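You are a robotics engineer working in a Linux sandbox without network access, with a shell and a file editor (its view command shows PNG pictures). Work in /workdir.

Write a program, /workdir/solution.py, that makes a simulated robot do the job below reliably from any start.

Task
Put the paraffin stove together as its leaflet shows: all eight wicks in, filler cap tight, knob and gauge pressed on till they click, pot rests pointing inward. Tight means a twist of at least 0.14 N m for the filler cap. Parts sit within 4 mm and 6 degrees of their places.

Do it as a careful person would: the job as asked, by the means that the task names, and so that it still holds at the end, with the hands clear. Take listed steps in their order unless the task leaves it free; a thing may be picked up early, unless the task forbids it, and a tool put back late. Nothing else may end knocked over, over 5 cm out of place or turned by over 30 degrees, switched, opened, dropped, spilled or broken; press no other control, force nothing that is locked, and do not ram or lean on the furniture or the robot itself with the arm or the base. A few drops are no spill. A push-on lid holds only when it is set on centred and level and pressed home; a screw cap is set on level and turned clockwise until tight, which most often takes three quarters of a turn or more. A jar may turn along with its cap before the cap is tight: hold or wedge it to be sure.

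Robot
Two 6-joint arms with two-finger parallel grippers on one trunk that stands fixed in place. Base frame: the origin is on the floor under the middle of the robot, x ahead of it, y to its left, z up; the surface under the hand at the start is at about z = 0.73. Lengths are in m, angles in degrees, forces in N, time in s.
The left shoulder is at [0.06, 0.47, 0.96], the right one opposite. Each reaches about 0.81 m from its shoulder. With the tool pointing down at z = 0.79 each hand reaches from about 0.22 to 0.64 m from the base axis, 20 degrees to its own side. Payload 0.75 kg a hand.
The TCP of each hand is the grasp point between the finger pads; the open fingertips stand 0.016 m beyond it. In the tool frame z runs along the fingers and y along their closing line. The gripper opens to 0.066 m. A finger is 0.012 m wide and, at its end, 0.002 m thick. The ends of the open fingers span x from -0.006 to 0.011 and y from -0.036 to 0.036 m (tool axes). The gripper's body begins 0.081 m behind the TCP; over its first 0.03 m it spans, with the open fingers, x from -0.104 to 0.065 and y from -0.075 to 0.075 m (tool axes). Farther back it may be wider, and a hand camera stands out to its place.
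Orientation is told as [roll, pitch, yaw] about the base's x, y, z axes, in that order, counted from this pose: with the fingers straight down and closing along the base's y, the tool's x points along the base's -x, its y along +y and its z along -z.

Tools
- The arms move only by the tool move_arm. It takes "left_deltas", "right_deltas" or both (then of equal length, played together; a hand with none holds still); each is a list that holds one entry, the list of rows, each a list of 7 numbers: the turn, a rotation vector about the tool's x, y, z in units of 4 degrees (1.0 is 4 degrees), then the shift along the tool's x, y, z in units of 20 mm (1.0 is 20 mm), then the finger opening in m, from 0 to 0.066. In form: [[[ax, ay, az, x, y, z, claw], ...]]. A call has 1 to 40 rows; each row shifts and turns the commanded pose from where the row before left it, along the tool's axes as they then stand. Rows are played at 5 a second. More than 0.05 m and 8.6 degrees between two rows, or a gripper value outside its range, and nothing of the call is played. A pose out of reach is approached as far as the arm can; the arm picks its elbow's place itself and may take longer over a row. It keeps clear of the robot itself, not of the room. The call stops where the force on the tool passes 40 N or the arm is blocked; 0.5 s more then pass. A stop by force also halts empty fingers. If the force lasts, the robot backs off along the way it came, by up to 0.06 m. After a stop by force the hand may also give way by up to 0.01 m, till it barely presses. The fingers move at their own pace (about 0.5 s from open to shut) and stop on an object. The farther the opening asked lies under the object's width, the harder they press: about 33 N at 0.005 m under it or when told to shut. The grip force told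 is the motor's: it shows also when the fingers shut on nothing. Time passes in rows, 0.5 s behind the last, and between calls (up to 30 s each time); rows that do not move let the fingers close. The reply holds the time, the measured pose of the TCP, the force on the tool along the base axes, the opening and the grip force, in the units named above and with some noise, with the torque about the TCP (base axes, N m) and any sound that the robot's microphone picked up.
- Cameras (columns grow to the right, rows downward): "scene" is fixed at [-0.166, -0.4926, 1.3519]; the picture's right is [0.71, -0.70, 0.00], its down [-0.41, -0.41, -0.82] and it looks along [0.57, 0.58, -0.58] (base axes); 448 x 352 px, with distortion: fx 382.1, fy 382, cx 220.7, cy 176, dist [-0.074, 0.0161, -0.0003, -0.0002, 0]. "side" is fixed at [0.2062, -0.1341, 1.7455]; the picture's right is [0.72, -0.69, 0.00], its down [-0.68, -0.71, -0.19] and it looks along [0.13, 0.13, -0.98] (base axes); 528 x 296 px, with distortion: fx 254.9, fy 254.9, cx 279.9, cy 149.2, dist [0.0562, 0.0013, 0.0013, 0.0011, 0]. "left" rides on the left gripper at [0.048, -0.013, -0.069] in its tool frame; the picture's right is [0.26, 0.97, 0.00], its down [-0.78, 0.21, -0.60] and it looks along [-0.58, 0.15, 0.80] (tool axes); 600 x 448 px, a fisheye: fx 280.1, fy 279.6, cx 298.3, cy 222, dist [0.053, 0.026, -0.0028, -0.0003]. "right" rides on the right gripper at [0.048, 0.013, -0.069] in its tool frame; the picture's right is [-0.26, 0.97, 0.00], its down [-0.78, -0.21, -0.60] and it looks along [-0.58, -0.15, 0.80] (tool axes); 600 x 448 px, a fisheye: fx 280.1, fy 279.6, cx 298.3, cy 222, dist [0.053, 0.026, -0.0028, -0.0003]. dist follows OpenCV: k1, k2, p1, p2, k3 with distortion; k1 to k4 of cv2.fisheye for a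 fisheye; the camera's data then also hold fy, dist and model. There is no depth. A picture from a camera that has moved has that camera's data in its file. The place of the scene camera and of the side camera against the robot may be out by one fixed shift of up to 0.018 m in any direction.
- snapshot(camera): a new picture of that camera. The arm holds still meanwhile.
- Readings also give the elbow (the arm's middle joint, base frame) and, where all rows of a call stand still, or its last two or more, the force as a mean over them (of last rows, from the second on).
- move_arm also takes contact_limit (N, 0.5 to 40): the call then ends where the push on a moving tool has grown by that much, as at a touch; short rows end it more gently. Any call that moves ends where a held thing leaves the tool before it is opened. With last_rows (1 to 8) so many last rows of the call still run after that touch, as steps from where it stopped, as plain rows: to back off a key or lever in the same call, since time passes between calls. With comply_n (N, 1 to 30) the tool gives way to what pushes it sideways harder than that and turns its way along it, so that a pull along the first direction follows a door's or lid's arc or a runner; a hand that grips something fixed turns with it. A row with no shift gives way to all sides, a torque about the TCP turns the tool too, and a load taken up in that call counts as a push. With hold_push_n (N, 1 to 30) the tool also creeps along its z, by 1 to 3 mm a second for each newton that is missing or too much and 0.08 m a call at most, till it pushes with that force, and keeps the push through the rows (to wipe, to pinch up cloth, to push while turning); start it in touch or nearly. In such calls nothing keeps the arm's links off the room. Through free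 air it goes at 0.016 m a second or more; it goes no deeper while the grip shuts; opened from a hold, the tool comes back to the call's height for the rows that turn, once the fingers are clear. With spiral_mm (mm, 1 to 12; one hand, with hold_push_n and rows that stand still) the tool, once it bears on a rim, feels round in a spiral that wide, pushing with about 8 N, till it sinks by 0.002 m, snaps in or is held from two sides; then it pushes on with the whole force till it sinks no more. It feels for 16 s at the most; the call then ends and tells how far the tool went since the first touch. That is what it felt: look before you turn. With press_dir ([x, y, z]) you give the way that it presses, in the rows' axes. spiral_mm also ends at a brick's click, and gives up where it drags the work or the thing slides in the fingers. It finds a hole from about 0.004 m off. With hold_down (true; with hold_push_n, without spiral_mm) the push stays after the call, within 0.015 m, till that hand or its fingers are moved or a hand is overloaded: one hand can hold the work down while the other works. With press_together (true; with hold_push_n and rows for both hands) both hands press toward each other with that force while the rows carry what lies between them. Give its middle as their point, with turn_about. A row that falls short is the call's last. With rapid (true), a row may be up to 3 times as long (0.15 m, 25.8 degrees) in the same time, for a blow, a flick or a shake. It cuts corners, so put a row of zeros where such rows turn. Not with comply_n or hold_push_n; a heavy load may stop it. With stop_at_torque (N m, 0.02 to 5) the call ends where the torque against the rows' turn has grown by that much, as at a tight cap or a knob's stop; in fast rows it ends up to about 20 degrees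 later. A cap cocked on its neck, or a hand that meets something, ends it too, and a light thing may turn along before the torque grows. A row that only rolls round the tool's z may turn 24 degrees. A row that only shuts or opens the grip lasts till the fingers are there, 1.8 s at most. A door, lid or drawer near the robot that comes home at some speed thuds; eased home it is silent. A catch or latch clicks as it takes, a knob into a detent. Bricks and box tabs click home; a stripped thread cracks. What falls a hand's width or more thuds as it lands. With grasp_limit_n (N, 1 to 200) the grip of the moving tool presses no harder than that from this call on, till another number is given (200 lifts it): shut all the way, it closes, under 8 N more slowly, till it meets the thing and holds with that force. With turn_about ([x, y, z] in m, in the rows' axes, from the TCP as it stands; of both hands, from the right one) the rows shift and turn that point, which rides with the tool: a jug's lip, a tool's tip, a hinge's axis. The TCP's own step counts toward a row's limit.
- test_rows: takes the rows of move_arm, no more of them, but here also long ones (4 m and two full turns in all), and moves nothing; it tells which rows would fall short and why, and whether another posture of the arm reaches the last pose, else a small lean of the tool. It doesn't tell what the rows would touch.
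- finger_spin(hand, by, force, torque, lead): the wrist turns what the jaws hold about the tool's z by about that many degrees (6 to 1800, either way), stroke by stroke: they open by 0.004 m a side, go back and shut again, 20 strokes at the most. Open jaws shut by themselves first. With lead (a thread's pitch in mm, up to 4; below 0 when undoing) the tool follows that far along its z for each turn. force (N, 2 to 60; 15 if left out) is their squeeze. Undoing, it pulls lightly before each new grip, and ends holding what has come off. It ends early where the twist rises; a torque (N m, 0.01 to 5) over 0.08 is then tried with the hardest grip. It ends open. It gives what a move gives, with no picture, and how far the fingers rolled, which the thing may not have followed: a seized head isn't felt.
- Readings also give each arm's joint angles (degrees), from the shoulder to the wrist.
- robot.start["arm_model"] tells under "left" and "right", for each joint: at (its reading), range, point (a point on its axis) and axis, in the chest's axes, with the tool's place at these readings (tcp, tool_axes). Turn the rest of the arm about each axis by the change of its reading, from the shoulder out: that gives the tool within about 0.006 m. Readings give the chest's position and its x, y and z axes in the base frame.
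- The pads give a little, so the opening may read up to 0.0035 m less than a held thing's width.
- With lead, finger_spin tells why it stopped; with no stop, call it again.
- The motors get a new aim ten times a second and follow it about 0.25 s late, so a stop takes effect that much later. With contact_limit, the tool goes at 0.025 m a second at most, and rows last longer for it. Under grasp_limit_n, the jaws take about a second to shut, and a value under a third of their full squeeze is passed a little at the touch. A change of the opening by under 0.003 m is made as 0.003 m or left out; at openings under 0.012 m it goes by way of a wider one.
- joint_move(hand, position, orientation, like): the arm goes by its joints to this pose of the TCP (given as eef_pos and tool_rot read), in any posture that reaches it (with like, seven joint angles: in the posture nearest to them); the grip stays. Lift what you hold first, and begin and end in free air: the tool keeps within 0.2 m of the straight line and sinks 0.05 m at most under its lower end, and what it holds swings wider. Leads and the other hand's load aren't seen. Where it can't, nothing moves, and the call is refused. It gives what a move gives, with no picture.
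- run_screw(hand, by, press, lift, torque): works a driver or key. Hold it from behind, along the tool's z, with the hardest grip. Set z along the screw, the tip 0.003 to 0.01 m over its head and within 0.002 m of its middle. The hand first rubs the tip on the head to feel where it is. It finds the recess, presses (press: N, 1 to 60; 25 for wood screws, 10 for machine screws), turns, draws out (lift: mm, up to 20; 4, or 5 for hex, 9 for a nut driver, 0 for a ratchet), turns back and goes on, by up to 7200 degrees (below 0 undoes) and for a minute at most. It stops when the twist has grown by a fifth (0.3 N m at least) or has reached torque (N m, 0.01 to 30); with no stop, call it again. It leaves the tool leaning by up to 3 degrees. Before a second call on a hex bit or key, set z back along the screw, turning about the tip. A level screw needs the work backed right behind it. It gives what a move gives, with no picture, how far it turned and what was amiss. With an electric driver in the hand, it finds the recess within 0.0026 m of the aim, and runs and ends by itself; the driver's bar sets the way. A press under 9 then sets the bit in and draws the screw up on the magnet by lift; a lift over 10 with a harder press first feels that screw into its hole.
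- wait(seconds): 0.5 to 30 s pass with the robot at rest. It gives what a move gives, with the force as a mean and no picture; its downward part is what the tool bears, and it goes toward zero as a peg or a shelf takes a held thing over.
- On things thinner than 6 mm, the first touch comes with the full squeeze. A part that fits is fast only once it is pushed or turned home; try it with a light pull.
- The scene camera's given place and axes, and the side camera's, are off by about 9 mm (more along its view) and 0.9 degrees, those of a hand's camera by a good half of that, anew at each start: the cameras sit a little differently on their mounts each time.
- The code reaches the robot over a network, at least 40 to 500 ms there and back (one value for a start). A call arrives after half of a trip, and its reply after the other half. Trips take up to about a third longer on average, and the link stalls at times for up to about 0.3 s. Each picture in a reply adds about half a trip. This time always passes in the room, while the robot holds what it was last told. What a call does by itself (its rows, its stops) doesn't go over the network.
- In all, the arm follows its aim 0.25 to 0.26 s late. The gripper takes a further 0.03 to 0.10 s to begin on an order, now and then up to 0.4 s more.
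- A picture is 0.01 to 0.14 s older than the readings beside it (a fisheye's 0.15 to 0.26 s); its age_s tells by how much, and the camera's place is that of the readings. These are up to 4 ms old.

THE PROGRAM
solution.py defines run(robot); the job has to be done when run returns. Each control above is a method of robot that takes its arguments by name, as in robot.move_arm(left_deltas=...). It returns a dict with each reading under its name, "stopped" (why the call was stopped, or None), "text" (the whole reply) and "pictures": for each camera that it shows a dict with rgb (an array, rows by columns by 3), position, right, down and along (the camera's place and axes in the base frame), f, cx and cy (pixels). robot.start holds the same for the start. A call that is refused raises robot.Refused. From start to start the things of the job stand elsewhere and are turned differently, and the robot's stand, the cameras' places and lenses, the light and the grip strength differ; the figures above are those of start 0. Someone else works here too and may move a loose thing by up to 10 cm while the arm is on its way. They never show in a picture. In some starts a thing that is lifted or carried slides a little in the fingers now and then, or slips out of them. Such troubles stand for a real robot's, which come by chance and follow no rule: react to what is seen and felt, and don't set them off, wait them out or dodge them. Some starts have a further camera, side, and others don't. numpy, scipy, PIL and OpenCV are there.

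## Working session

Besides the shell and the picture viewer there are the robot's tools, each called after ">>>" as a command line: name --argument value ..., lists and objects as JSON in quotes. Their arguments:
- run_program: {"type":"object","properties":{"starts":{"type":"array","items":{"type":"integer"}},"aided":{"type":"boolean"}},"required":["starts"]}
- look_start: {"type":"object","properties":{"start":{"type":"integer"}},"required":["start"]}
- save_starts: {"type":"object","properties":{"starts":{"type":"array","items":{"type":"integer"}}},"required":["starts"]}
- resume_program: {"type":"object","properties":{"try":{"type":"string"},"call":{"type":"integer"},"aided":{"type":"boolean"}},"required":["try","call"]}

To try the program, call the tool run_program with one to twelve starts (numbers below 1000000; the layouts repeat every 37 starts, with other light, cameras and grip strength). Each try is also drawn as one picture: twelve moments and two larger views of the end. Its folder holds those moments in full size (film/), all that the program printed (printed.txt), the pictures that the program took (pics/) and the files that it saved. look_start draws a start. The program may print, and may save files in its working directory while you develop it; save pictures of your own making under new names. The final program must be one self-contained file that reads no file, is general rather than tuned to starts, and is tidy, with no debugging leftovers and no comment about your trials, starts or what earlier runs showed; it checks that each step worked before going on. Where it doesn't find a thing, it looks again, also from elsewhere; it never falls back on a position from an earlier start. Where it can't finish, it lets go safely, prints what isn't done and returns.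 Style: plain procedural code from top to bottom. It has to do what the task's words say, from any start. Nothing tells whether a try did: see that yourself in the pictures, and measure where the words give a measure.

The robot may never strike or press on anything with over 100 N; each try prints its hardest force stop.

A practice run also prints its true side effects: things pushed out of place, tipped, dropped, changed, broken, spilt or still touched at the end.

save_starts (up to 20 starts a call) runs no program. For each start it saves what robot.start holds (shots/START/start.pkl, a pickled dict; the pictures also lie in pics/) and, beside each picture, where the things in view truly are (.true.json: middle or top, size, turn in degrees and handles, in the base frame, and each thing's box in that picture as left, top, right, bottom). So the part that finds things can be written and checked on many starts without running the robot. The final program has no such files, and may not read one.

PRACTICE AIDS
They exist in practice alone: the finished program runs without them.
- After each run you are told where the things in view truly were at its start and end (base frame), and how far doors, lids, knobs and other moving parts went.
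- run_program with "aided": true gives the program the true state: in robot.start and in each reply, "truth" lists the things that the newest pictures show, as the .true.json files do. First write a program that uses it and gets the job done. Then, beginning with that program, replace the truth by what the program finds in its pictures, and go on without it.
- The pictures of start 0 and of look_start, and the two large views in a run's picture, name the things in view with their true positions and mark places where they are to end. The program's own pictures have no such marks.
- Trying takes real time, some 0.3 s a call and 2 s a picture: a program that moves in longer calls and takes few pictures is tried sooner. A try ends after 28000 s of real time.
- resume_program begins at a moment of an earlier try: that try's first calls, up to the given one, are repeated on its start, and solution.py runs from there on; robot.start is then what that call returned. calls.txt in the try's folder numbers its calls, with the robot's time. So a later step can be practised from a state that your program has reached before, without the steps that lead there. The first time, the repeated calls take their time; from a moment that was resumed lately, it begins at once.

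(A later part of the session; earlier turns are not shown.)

View /workdir/v/m.jpg

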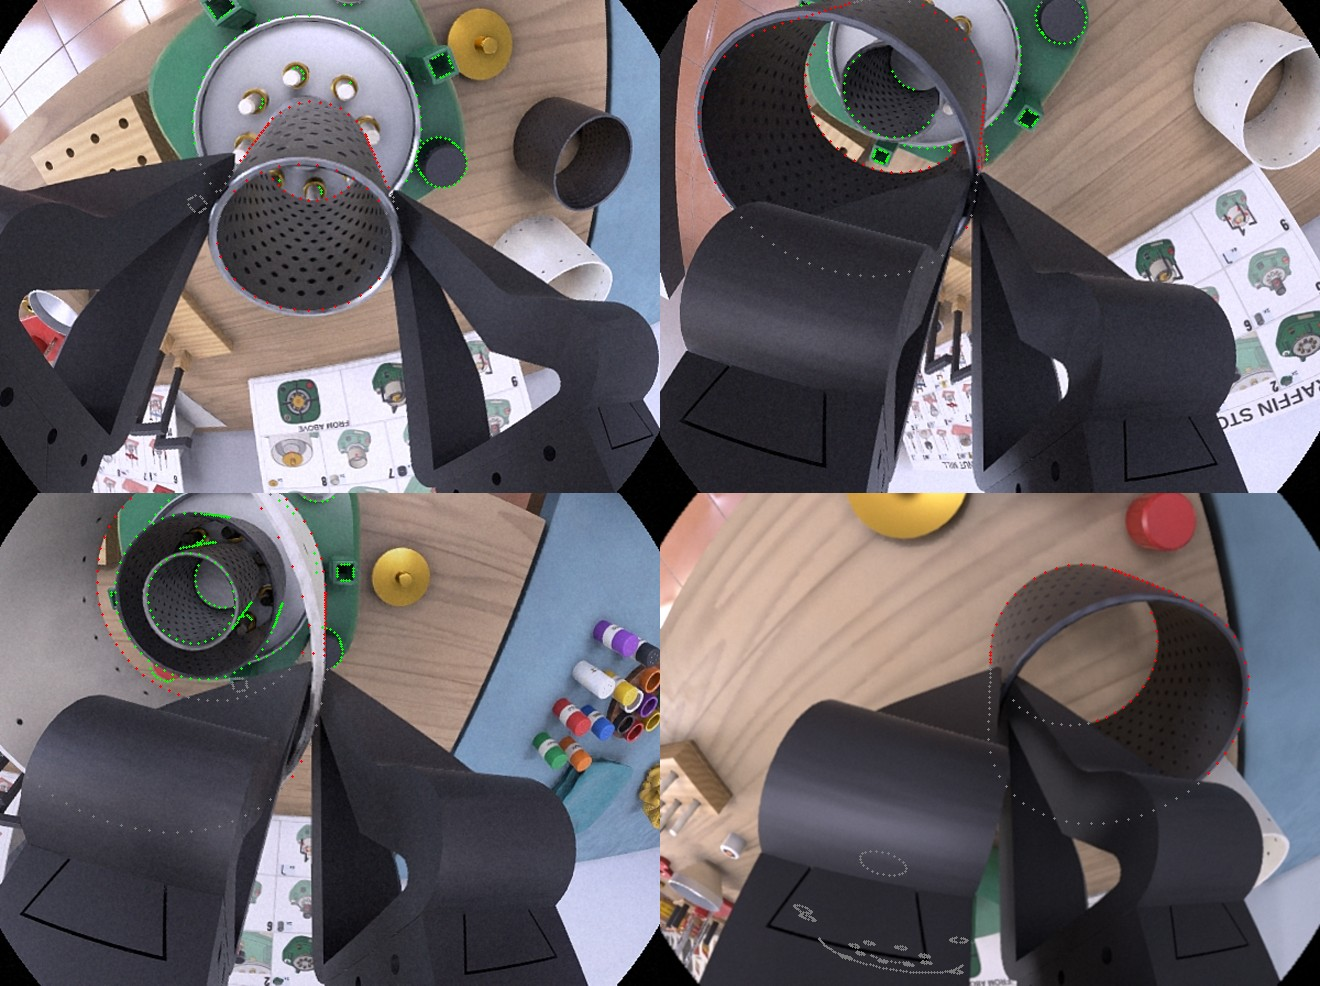

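```bash
cd /workdir; ls; ls dev src; wc -l src/*.py dev/*.py; cat solution.py
```

```text
dev
pics
runs
shots
solution.py
src
start0
v
dev:
__pycache__
arm0.py
cal.py
cam.py
collect.py
env.py
fing1.py
fing2.pkl
fing2.py
fr1.py
geo1.pkl
geo1.py
geo2.pkl
geo2.py
geo3.py
geo4.py
geo5.pkl
geo5.py
harness.py
kin.py
lay.py
lib.py
main.py
mont.py
plot.py
prof.py
sh.py
show.py
sub.py
sweep.py
t1.py
t2.py
vw.py

src:
10_base.py
20_camera.py
30_calib.py
40_parts.py
45_survey.py
50_motion.py
60_plan.py
70_carry.py
80_tank.py
90_job.py
   220 src/10_base.py
   236 src/20_camera.py
   138 src/30_calib.py
   136 src/40_parts.py
    99 src/45_survey.py
   192 src/50_motion.py
    76 src/60_plan.py
   196 src/70_carry.py
   139 src/80_tank.py
    56 src/90_job.py
    39 dev/arm0.py
    49 dev/cal.py
    31 dev/cam.py
    30 dev/collect.py
    29 dev/env.py
    18 dev/fing1.py
    44 dev/fing2.py
    18 dev/fr1.py
   109 dev/geo1.py
    41 dev/geo2.py
    46 dev/geo3.py
    24 dev/geo4.py
    17 dev/geo5.py
    69 dev/harness.py
    28 dev/kin.py
    16 dev/lay.py
    50 dev/lib.py
    16 dev/main.py
    17 dev/mont.py
    20 dev/plot.py
    16 dev/prof.py
     9 dev/sh.py
     5 dev/show.py
     5 dev/sub.py
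    15 dev/sweep.py
     4 dev/t1.py
    19 dev/t2.py
     9 dev/vw.py
  2281 total
import sys
sys.path.insert(0,'/workdir/dev')
from harness import run
```

```bash
cd /workdir; cat src/10_base.py src/20_camera.py
```

```text
"""Puts the paraffin stove together with two arms, guided by the hand cameras."""
from types import SimpleNamespace as Record

import cv2
import numpy as np
from scipy import ndimage
from scipy.linalg import block_diag
from scipy.optimize import least_squares
from scipy.spatial.transform import Rotation

# Lengths are in m and angles in degrees. A pose is a 4 x 4 matrix.
TABLE = 0.73
HANDS = ("left", "right")
SIDE = {"left": -1, "right": 1}
SHOULDER = {"left": np.array([0.06, 0.47, 0.96]), "right": np.array([0.06, -0.47, 0.96])}
DOWN = np.diag([-1.0, 1.0, -1.0])
FLANGE = np.array([[0.0, 0, 1], [0, 1, 0], [-1, 0, 0]])
JOINT_LOW = np.array([-170, -95, 14, -165, 12, -168])
JOINT_HIGH = np.array([170, 68, 170, 165, 121, 168])
STIFFNESS = np.array([4.5, 4.5, 4.5, 1.25, 1.25, 0.25])  # N m for each degree
OPEN = 0.066

arms = {}
world = Record(parts=[], racks=[], seats=[], tank=None, back=1.0)


class Trouble(Exception):
    """A step did not work out; its caller may try again."""


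# ---------------------------------------------------------------- geometry

def turn(axis, angle):
    c, s = np.cos(np.radians(angle)), np.sin(np.radians(angle))
    if axis == "x":
        return np.array([[1, 0, 0], [0, c, -s], [0, s, c]])
    if axis == "y":
        return np.array([[c, 0, s], [0, 1, 0], [-s, 0, c]])
    return np.array([[c, -s, 0], [s, c, 0], [0, 0, 1]])


def pose(rotation=np.eye(3), place=(0, 0, 0)):
    result = np.eye(4)
    result[:3, :3], result[:3, 3] = rotation, place
    return result


def inverse(frame):
    return pose(frame[:3, :3].T, -frame[:3, :3].T @ frame[:3, 3])


def apply(frame, points):
    return np.asarray(points) @ frame[:3, :3].T + frame[:3, 3]


def shifted(frame, x=0.0, y=0.0, z=0.0):
    return pose(place=(x, y, z)) @ frame


def from_vector(vector):
    """The pose for a rotation vector in degrees followed by a shift."""
    return pose(Rotation.from_rotvec(vector[:3], degrees=True).as_matrix(), vector[3:])


def to_vector(frame):
    return np.r_[Rotation.from_matrix(frame[:3, :3]).as_rotvec(degrees=True), frame[:3, 3]]


def length(vector):
    return np.linalg.norm(vector, axis=-1)


def unit(vector):
    return vector / (length(vector)[..., None] + 1e-12)


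def heading(vector):
    return np.degrees(np.arctan2(vector[1], vector[0]))


def wrap(angle, period=360):
    return (angle + period / 2) % period - period / 2


def leaning(bearing, lean, roll=0.0):
    """Tool axes with the fingers tipped from straight down toward a bearing."""
    return turn("z", bearing) @ turn("y", -lean) @ DOWN @ turn("z", roll)


# ---------------------------------------------------------------- the arms

def linkage(hand, joints):
    """The tool's pose, and a point and the axis of each joint."""
    side, shoulder = SIDE[hand], SHOULDER[hand]
    upper = turn("z", side * joints[0]) @ turn("y", joints[1])
    elbow = shoulder + upper @ [0.06, 0, 0.3]
    lower = upper @ turn("y", joints[2] - 90)
    wrist = elbow + 0.3 * lower[:, 0]
    bent = lower @ turn("x", side * joints[3]) @ turn("y", joints[4])
    tool = pose(bent @ turn("x", side * joints[5]) @ FLANGE, wrist + 0.2 * bent[:, 0])
    axes = [[0, 0, side], upper[:, 1], upper[:, 1], side * lower[:, 0], bent[:, 1], side * bent[:, 0]]
    return tool, np.array([shoulder, shoulder, elbow, wrist, wrist, wrist]), np.array(axes)


def solve_joints(hand, tool):
    """The elbow-up joint angles for a tool pose, or None where the arm is too short."""
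    side = SIDE[hand]
    wrist = tool[:3, 3] - 0.2 * tool[:3, 2] - SHOULDER[hand]
    upper, lower, span = np.hypot(0.06, 0.3), 0.3, length(wrist)
    if not 0.05 < span < upper + lower:
        return None
    rise = np.arcsin(wrist[2] / span)
    up = np.degrees(rise + np.arccos((upper ** 2 + span ** 2 - lower ** 2) / (2 * upper * span)))
    fore = np.degrees(rise - np.arccos((lower ** 2 + span ** 2 - upper ** 2) / (2 * lower * span)))
    lift = 90 - up - np.degrees(np.arctan(0.2))
    rest = (turn("z", heading(wrist)) @ turn("y", -fore)).T @ tool[:3, :3] @ FLANGE.T
    swing, bend, roll = np.degrees([np.arctan2(rest[1, 0], -rest[2, 0]), np.arccos(np.clip(rest[0, 0], -1, 1)),
                                    np.arctan2(rest[0, 1], rest[0, 2])])
    return np.array([side * heading(wrist), lift, 90 - lift - fore, side * swing, bend, side * roll])


def true_tool(hand, joints):
    """Where the tool really is at these readings of the joints."""
    arm = arms[hand]
    return shifted(linkage(hand, joints + arm.offset)[0], *arm.shift)


def tool_now(hand):
    return true_tool(hand, arms[hand].joints)


def joints_for(hand, tool):
    """The readings at which the tool really is at this pose, or None where it is out of reach."""
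    arm = arms[hand]
    joints = solve_joints(hand, shifted(tool, *-arm.shift))
    if joints is None:
        return None
    joints = joints - arm.offset
    return joints if np.all((JOINT_LOW < joints) & (joints < JOINT_HIGH)) else None


def take_readings(reply):
    for hand, arm in arms.items():
        axes = Rotation.from_euler("xyz", reply[hand + "_tool_rot"], degrees=True).as_matrix() @ DOWN
        arm.joints = solve_joints(hand, pose(axes, reply[hand + "_eef_pos"]))
        arm.width = reply[hand + "_grip_width"]
        arm.force = np.array(reply[hand + "_wrist_force"])


def set_up_arms(robot):
    world.robot = robot
    for hand in HANDS:
        side = SIDE[hand]
        axes = np.array([[-0.256 * side, 0.9667, 0], [-0.776, -0.2056 * side, -0.5963], [-0.5764, -0.1526 * side, 0.8027]])
        mount = pose(Rotation.from_matrix(axes.T).as_matrix(), [0.048, 0.013 * side, -0.069])
        arms[hand] = Record(offset=np.zeros(6), shift=np.zeros(3), mount=mount, grey=np.full(3, 150.0), grip=OPEN, load=None,
                            lag=np.array([[-0.13, -1.6, -0.35, -0.12, -0.2, -0.15], [0.15, 0.5, 0.4, 0.1, 0.15, 0.15]]))
    take_readings(robot.start)
    for arm in arms.values():
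        arm.aim = arm.joints


def send(hand, aims, grip=None, **options):
    """Plays a list of commanded joint angles, one row each, and returns the last reply."""
    arm = arms[hand]
    arm.grip = arm.grip if grip is None else float(np.clip(grip, 0, OPEN))
    frames = [linkage(hand, joints)[0] for joints in [arm.aim, *aims]]
    rows = [(to_vector(inverse(a) @ b) / [4, 4, 4, 0.02, 0.02, 0.02]).tolist() + [arm.grip]
            for a, b in zip(frames, frames[1:])]
    arm.aim = aims[-1]
    for first in range(0, len(rows), 40):
        reply = world.robot.move_arm(**{hand + "_deltas": [rows[first:first + 40]]}, **options)
        take_readings(reply)
        if reply["stopped"]:
            arm.aim = arm.joints
            break
    return reply


def in_rows(hand, start, corners, step=0.035, angle=7.0):
    """Cuts a path of joint angles into steps that fit into a row."""
    aims = []
    for end in corners:
        frames = [linkage(hand, start + (end - start) * share)[0] for share in np.linspace(0, 1, 6)]
        moves = np.array([to_vector(inverse(a) @ b) for a, b in zip(frames, frames[1:])])
        count = int(np.ceil(5 * max(length(moves[:, :3]).max() / angle, length(moves[:, 3:]).max() / step, 0.1)))
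        aims += [start + (end - start) * k / count for k in range(1, count + 1)]
        start = end
    return aims


def joint_lags(hand, joints):
    """How far each joint stays behind its command when it turns backward and forward."""
    reach = length(linkage(hand, joints)[1][3, :2] - SHOULDER[hand][:2])
    return arms[hand].lag + np.outer([-5.0, -2.5], [0, reach - 0.48, 0, 0, 0, 0])


def follow(hand, corners, step=0.035, grip=None, free=True, **options):
    """Moves through these joint angles, leading each joint by its friction; free moves refine that lead."""
    arm = arms[hand]
    path = in_rows(hand, arm.joints, corners, step)
    aims, way = [], np.zeros(6)
    for before, joints in zip([arm.joints] + path, path):
        change = joints - before
        way = np.where(np.abs(change) * len(path) > [0.02, 0.06, 0.05, 0.1, 0.1, 0.3], np.sign(change), way)
        back, forth = joint_lags(hand, joints)
        aims.append(joints + (forth + back) / 2 + way * (forth - back) / 2)
    aims += [aims[-1] + [0, 0, 0, 0, 0, 1.6]] * free + [aims[-1]] * 3
    reply = send(hand, in_rows(hand, arm.aim, aims, 0.048, 8.4), grip, **options)
    if free and reply["stopped"]:
        raise Trouble("the %s arm was stopped: %s" % (hand, reply["stopped"]))
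    if free:
        miss = np.clip(path[-1] - arm.joints, -0.4, 0.4)
        arm.lag += 0.4 * miss * [way < 0, way > 0]
    return reply


def set_grip(hand, opening, **options):
    return send(hand, [arms[hand].aim] * 3, opening, **options)


# ---------------------------------------------------------------- pictures

# Colours as lightness, log(red / green) and log(green / blue), against the burner plate's grey.
TINTS = {"brass": ((-0.1, 0.22, 0.85), (2.0, 0.2, 0.38)), "green": ((-0.3, -0.45, 0.2), (1.0, 0.26, 0.25)),
         "red": ((-0.15, 0.85, 0.08), (1.0, 0.4, 0.3)), "white": ((0.45, 0.03, 0.06), (0.4, 0.1, 0.12)),
         "black": ((-0.6, 0.02, -0.03), (0.5, 0.13, 0.16)), "soot": ((-0.75, 0.09, 0.05), (0.4, 0.16, 0.2)),
         "steel": ((-0.28, 0.08, 0.08), (0.5, 0.16, 0.24)), "orange": ((0.2, 0.45, 0.35), (0.7, 0.28, 0.3))}
# Which way the colour changes on crossing an edge into the thing; "any" takes every change.
STEPS = {"any": (0, 0, 0), "dark": (-1, 0, 0), "light": (1, 0, 0), "brass": (0, 0.4, 0.9), "red": (0, 1, 0),
         "white": (0.7, -0.5, -0.5)}

# A finger's corners in mm: across, out from its pad, and along the tool.
FINGER = np.array([[-2.3, 0, 16], [8.5, 0, 16], [8.5, 2.2, 16], [-2.3, 2.2, 16], [16.7, 4, -25], [16.7, 20, -25],
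                   [-16, 4, -25], [-16, 20, -25], [-26, 7, -54], [-26, 24, -54], [19, 6, -40], [19, 25, -40]])
KNUCKLE = np.array([[x, out, z] for out in (6, 30) for x, z in ((19, -37), (28, -48), (29, -58), (19, -64), (-18, -62))])
FINGER_LINES = [((-1.56, 0, 14), (-24.25, 6.33, -48), (-1, 0, 0), 24, 7),
                ((8.88, 2.65, 14), (16.66, 19.82, -25), (0, 1, 0.4), 20, -99),
                ((0, -0.18, 15.42), (7, -0.22, 15.38), (0, 0, 1), 4, 15),
                ((5, 6.27, -56.28), (14, 6.25, -56.28), (0, 0, 1), 6, 38),
                ((7.8, 4.76, -30), (10.07, 5.96, -42), (-1, 0, 0), 6, 38)]


def on_finger(points, width, side):
    return (np.asarray(points) / 1000 + [0, width / 2, 0]) * [1, side, 1]


def project(view, points):
    """Pixels of points given in the camera's frame."""
    radius = length(points[..., :2]) + 1e-12
    angle = np.arctan2(radius, points[..., 2])
    scale = angle * (1 + sum(float(k) * (angle * angle) ** n for n, k in enumerate(view.dist, 1))) / radius
    return view.centre + view.focal * points[..., :2] * scale[..., None]


def pixels_of(view, points):
    return project(view, apply(inverse(view.camera), points))


def sample(image, pixels):
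    """The image's values at pixels of any array shape; zero outside of it."""
    flat = pixels.reshape(-1, 2).astype(np.float32)
    rows = np.resize(flat, (len(flat) // 1000 + 1, 1000, 2))
    values = cv2.remap(image, rows[..., 0], rows[..., 1], cv2.INTER_LINEAR)
    return values.reshape(-1, *image.shape[2:])[:len(flat)].reshape(pixels.shape[:-1] + image.shape[2:])


def filled(view, corners):
    """Which pixels a convex body with these corners covers."""
    between = corners[:, None, None] + np.linspace(0, 0.5, 5)[:, None] * (corners[None, :, None] - corners[:, None, None])
    pixels = pixels_of(view, between.reshape(-1, 3))
    mask = np.zeros(view.rgb.shape[:2], np.uint8)
    return cv2.fillConvexPoly(mask, cv2.convexHull(pixels.round().astype(np.int32)), 1)


def refresh(view):
    """Brings a view up to date with the calibration: its place, its colours and what the fingers leave free."""
    arm = arms[view.hand]
    view.tool = true_tool(view.hand, view.joints)
    view.camera = view.tool @ arm.mount
    rgb = view.rgb.astype(np.float32) / arm.grey.astype(np.float32)
    channels = np.float32([[1 / 3, 1, 0], [1 / 3, -1, 1], [1 / 3, 0, -1]])
    view.shades, view.colour = rgb @ channels, np.log(rgb + 0.07) @ channels
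    rows, columns = np.indices(view.rgb.shape[:2])
    hidden = np.hypot(columns - view.centre[0], rows - view.centre[1]) > 326
    hidden[[0, -1]] = hidden[:, [0, -1]] = True
    for side in (-1, 1):
        for corners in (FINGER, KNUCKLE):
            hidden |= filled(view, apply(view.tool, on_finger(corners, view.width, side))) > 0
    view.free = 1 - cv2.dilate(hidden.astype(np.float32), np.ones((5, 5)))
    return view


def as_view(hand, picture):
    arm = arms[hand]
    return refresh(Record(hand=hand, rgb=picture["rgb"], joints=arm.joints, width=arm.width, dist=picture["dist"],
                          focal=np.array([picture["f"], picture["fy"]]), centre=np.array([picture["cx"], picture["cy"]])))


def snap(hand):
    return as_view(hand, world.robot.snapshot(camera=hand)["pictures"][hand])


def likeness(colour, tint):
    """From 0 to 1, how much each pixel looks like a tint."""
    middle, spread = TINTS[tint]
    return 1 / (1 + (((colour - np.float32(middle)) / np.float32(spread)) ** 2).sum(axis=-1) ** 2)


# ---------------------------------------------------------------- fitting outlines to pictures
# An outline has a row for each point on an edge: place, direction along, direction outward, colour step.

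def arc(middle, radius, step, count, first=0.0, last=360.0, outward=1):
    angles = np.radians(first + (last - first) * (np.arange(count) + 0.5) / count)
    out = np.stack([np.cos(angles), np.sin(angles), 0 * angles], axis=1)
    return np.hstack([middle + radius * out, out @ turn("z", 90).T, outward * out, np.tile(STEPS[step], (count, 1))])


def line(start, end, outward, step, count):
    start, end = np.asarray(start, float), np.asarray(end, float)
    places = start + np.outer((np.arange(count) + 0.5) / count, end - start)
    return np.hstack([places, np.tile([*unit(end - start), *outward, *STEPS[step]], (count, 1))])


def edge_strengths(view, to_camera, outline, reach):
    """For each point: its pixel, its normal, and how strong an edge there is at offsets along that normal."""
    pixels, along, out = (project(view, apply(to_camera, outline[:, :3] + 1e-4 * step))
                          for step in (0, outline[:, 3:6], outline[:, 6:9]))
    along = unit(along - pixels)
    normals = along[:, ::-1] * [1, -1]
    normals *= np.sign(((out - pixels) * normals).sum(axis=1))[:, None]
    offsets = np.arange(-reach - 2, reach + 2.01, 0.25)
    spots = pixels[:, None] + offsets[:, None] * normals[:, None]
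    profile = sum(sample(view.shades, spots + k * along[:, None]) for k in (-1, 0, 1)) / 3
    slope = -4 * ndimage.gaussian_filter1d(profile, 2.5, axis=1, order=1)
    steps = outline[:, None, 9:]
    strength = np.where(steps.any(axis=2), (slope * steps).sum(axis=2), length(slope))
    seen = ndimage.minimum_filter1d(sample(view.free, spots), 9, axis=1) > 0.5
    return pixels, normals, offsets[8:-8], (strength * seen)[:, 8:-8], seen[:, len(offsets) // 2]


def edge_misses(view, to_camera, outline, reach):
    """How far, in pixels, each visible point lies from the strongest edge near it, and how that changes with its pose."""
    pixels, normals, offsets, strength, seen = edge_strengths(view, to_camera, outline, reach)
    best = np.clip((strength * (1 - 0.4 * (offsets / reach) ** 2)).argmax(axis=1), 1, len(offsets) - 2)
    before, peak, after = (strength[np.arange(len(best)), best + k] for k in (-1, 0, 1))
    found = (peak > 0.018) & (peak > 0.97 * np.maximum(before, after))
    misses = offsets[best] + np.clip(0.125 * (before - after) / np.minimum(before - 2 * peak + after, -1e-9), -0.3, 0.3)
    nudges = np.diag([0.01] * 3 + [1e-5] * 3)
    slopes = [((project(view, apply(to_camera @ from_vector(nudge), outline[:, :3])) - pixels) * normals).sum(axis=1)
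              / nudge.sum() for nudge in nudges]
    return misses[found], np.array(slopes).T[found], np.count_nonzero(seen | found)


def fit_outline(views, outline_from, guess, spread, reaches=(6, 5, 4, 3, 2, 1.5), start=None, pivot=(0, 0, 0), bloom=1e-3):
    """The pose near the guess at which a thing's outline lies on the edges in these views.

    spread gives the doubt about the guess: three turns about the pivot and three shifts, along the thing's own axes.
    bloom is the doubt, in pixels, about how much too large the whole outline shows.
    Returns the pose, the share of the visible points that lie on an edge, their number and what they tell.
    """
    lever = np.eye(6)
    lever[3:, :3] = np.radians(np.cross(np.eye(3), pivot)).T
    frame, prior = guess if start is None else start, block_diag(lever.T @ np.diag(1 / np.square(spread)) @ lever, bloom ** -2)
    for reach in reaches:
        found = []
        for view in views:
            to_camera = inverse(view.camera) @ frame
            found.append(edge_misses(view, to_camera, outline_from(inverse(to_camera)[:3, 3], view), reach))
        misses, slopes = (np.concatenate([each[k] for each in found]) for k in (0, 1))
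        slopes, gone, change = np.c_[slopes, np.ones(len(slopes))], np.r_[to_vector(inverse(guess) @ frame), 0], np.zeros(7)
        for width in (1.0, 0.5, 0.3, 0.2, 0.2, 0.2):
            weights = 4 / (1 + ((misses - slopes @ change) / (width * reach)) ** 2)
            told = slopes.T @ (slopes * weights[:, None])
            change = np.linalg.solve(told + prior, slopes.T @ (weights * misses) - prior @ gone)
        frame = frame @ from_vector(change[:6])
    count = np.count_nonzero(np.abs(misses - slopes @ change) < 0.7)
    return Record(pose=frame, share=count / max(sum(each[2] for each in found), 1), count=count, told=told[:6, :6])


def best_of(views, outline_from, frames):
    """Of several poses, the one whose outline lies on the strongest edges."""
    totals = np.zeros(len(frames))
    for view in views:
        outline = outline_from(apply(inverse(frames[len(frames) // 2]), view.camera[:3, 3]), view)
        to_cameras = inverse(view.camera) @ np.array(frames)
        pixels, out = (project(view, np.einsum("fij,pj->fpi", to_cameras[:, :3, :3], outline[:, :3] + 1e-4 * step)
                               + to_cameras[:, None, :3, 3]) for step in (0, outline[:, 6:9]))
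        soft, across = cv2.GaussianBlur(view.shades, (0, 0), 1.2), 2.5 * unit(out - pixels)
        change = sample(soft, pixels - across) - sample(soft, pixels + across)
        steps = outline[:, 9:]
        strength = np.where(steps.any(axis=1), (change * steps).sum(axis=2), length(change))
        totals += (np.clip(strength, 0, 0.6) * sample(view.free, pixels)).sum(axis=1)
    return frames[totals.argmax()]


def grid(*axes):
    return np.stack(np.meshgrid(*axes, indexing="ij"), axis=-1).reshape(-1, len(axes))



# ---------------------------------------------------------------- searching level planes

CELL = 0.002


def axes_round(middle, half):
    return [np.arange(m - h, m + h, CELL) for m, h in zip(middle[:2], np.broadcast_to(half, 2))]


def from_above(view, image, xs, ys, height):
    """An image of a view laid out on a level plane, and where the view sees that plane well."""
    spots = apply(inverse(view.camera), grid(xs, ys, [height]).reshape(len(xs), len(ys), 3)).astype(np.float32)
    pixels = project(view, spots)
    steep = length(spots) < 1.9 * (view.camera[2, 3] - height)
    return sample(image, pixels), sample(view.free, pixels) * (steep & (spots[..., 2] > 0))


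def stamp(spots, radius):
    """A filter kernel that takes the mean over discs round these spots."""
    size = int(np.ceil((np.abs(spots[:, :2]).max() + radius) / CELL))
    cells = grid(*[np.arange(-size, size + 1) * CELL] * 2)
    inside = np.clip((radius - length(cells[:, None] - spots[:, :2]).min(axis=1)) / CELL + 0.5, 0, 1)
    return (inside / inside.sum()).reshape(2 * size + 1, -1).astype(np.float32)


def filtered(image, kernel):
    return cv2.filter2D(image.astype(np.float32), -1, kernel.astype(np.float32), borderType=cv2.BORDER_CONSTANT)


def peaks(match, xs, ys, count=1):
    """The highest peaks of a map, each with its place on the table."""
    rows, columns = np.nonzero(match == ndimage.maximum_filter(match, 7))
    return [(match[rows[k], columns[k]], np.array([xs[rows[k]], ys[columns[k]], TABLE]))
            for k in np.argsort(-match[rows, columns])[:count]]


def ring_match(views, xs, ys, radius, height):
    """How well the edges in these views agree on a level circle round each spot of a plane."""
    edges, seen = 0, 0.5
    for view in views:
        shades, free = from_above(view, view.shades, xs, ys, height)
        slope = np.gradient(shades, axis=0) + 1j * np.gradient(shades, axis=1)
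        doubled = (slope ** 2).sum(axis=2)
        edges, seen = edges + free * doubled / (np.abs(doubled) + 0.004), seen + free
    steps = np.arange(-round(radius / CELL) - 1, round(radius / CELL) + 2) * CELL
    spots = steps[:, None] + 1j * steps
    ring = np.clip(1 - np.abs(np.abs(spots) - radius) / CELL, 0, 1)
    ring = ring * np.exp(2j * np.angle(spots)) / ring.sum()
    return filtered(edges.real / seen, ring.real) + filtered(edges.imag / seen, ring.imag)


def mean_likeness(views, tint, xs, ys, height):
    """How much each spot of a plane looks like a tint in all the views that see it."""
    maps, seen = np.array([from_above(view, likeness(view.colour, tint), xs, ys, height) for view in views]).swapaxes(0, 1)
    return ((np.sqrt(np.maximum(maps, 0)) * seen).sum(axis=0) / (seen.sum(axis=0) + 0.3)) ** 2
```

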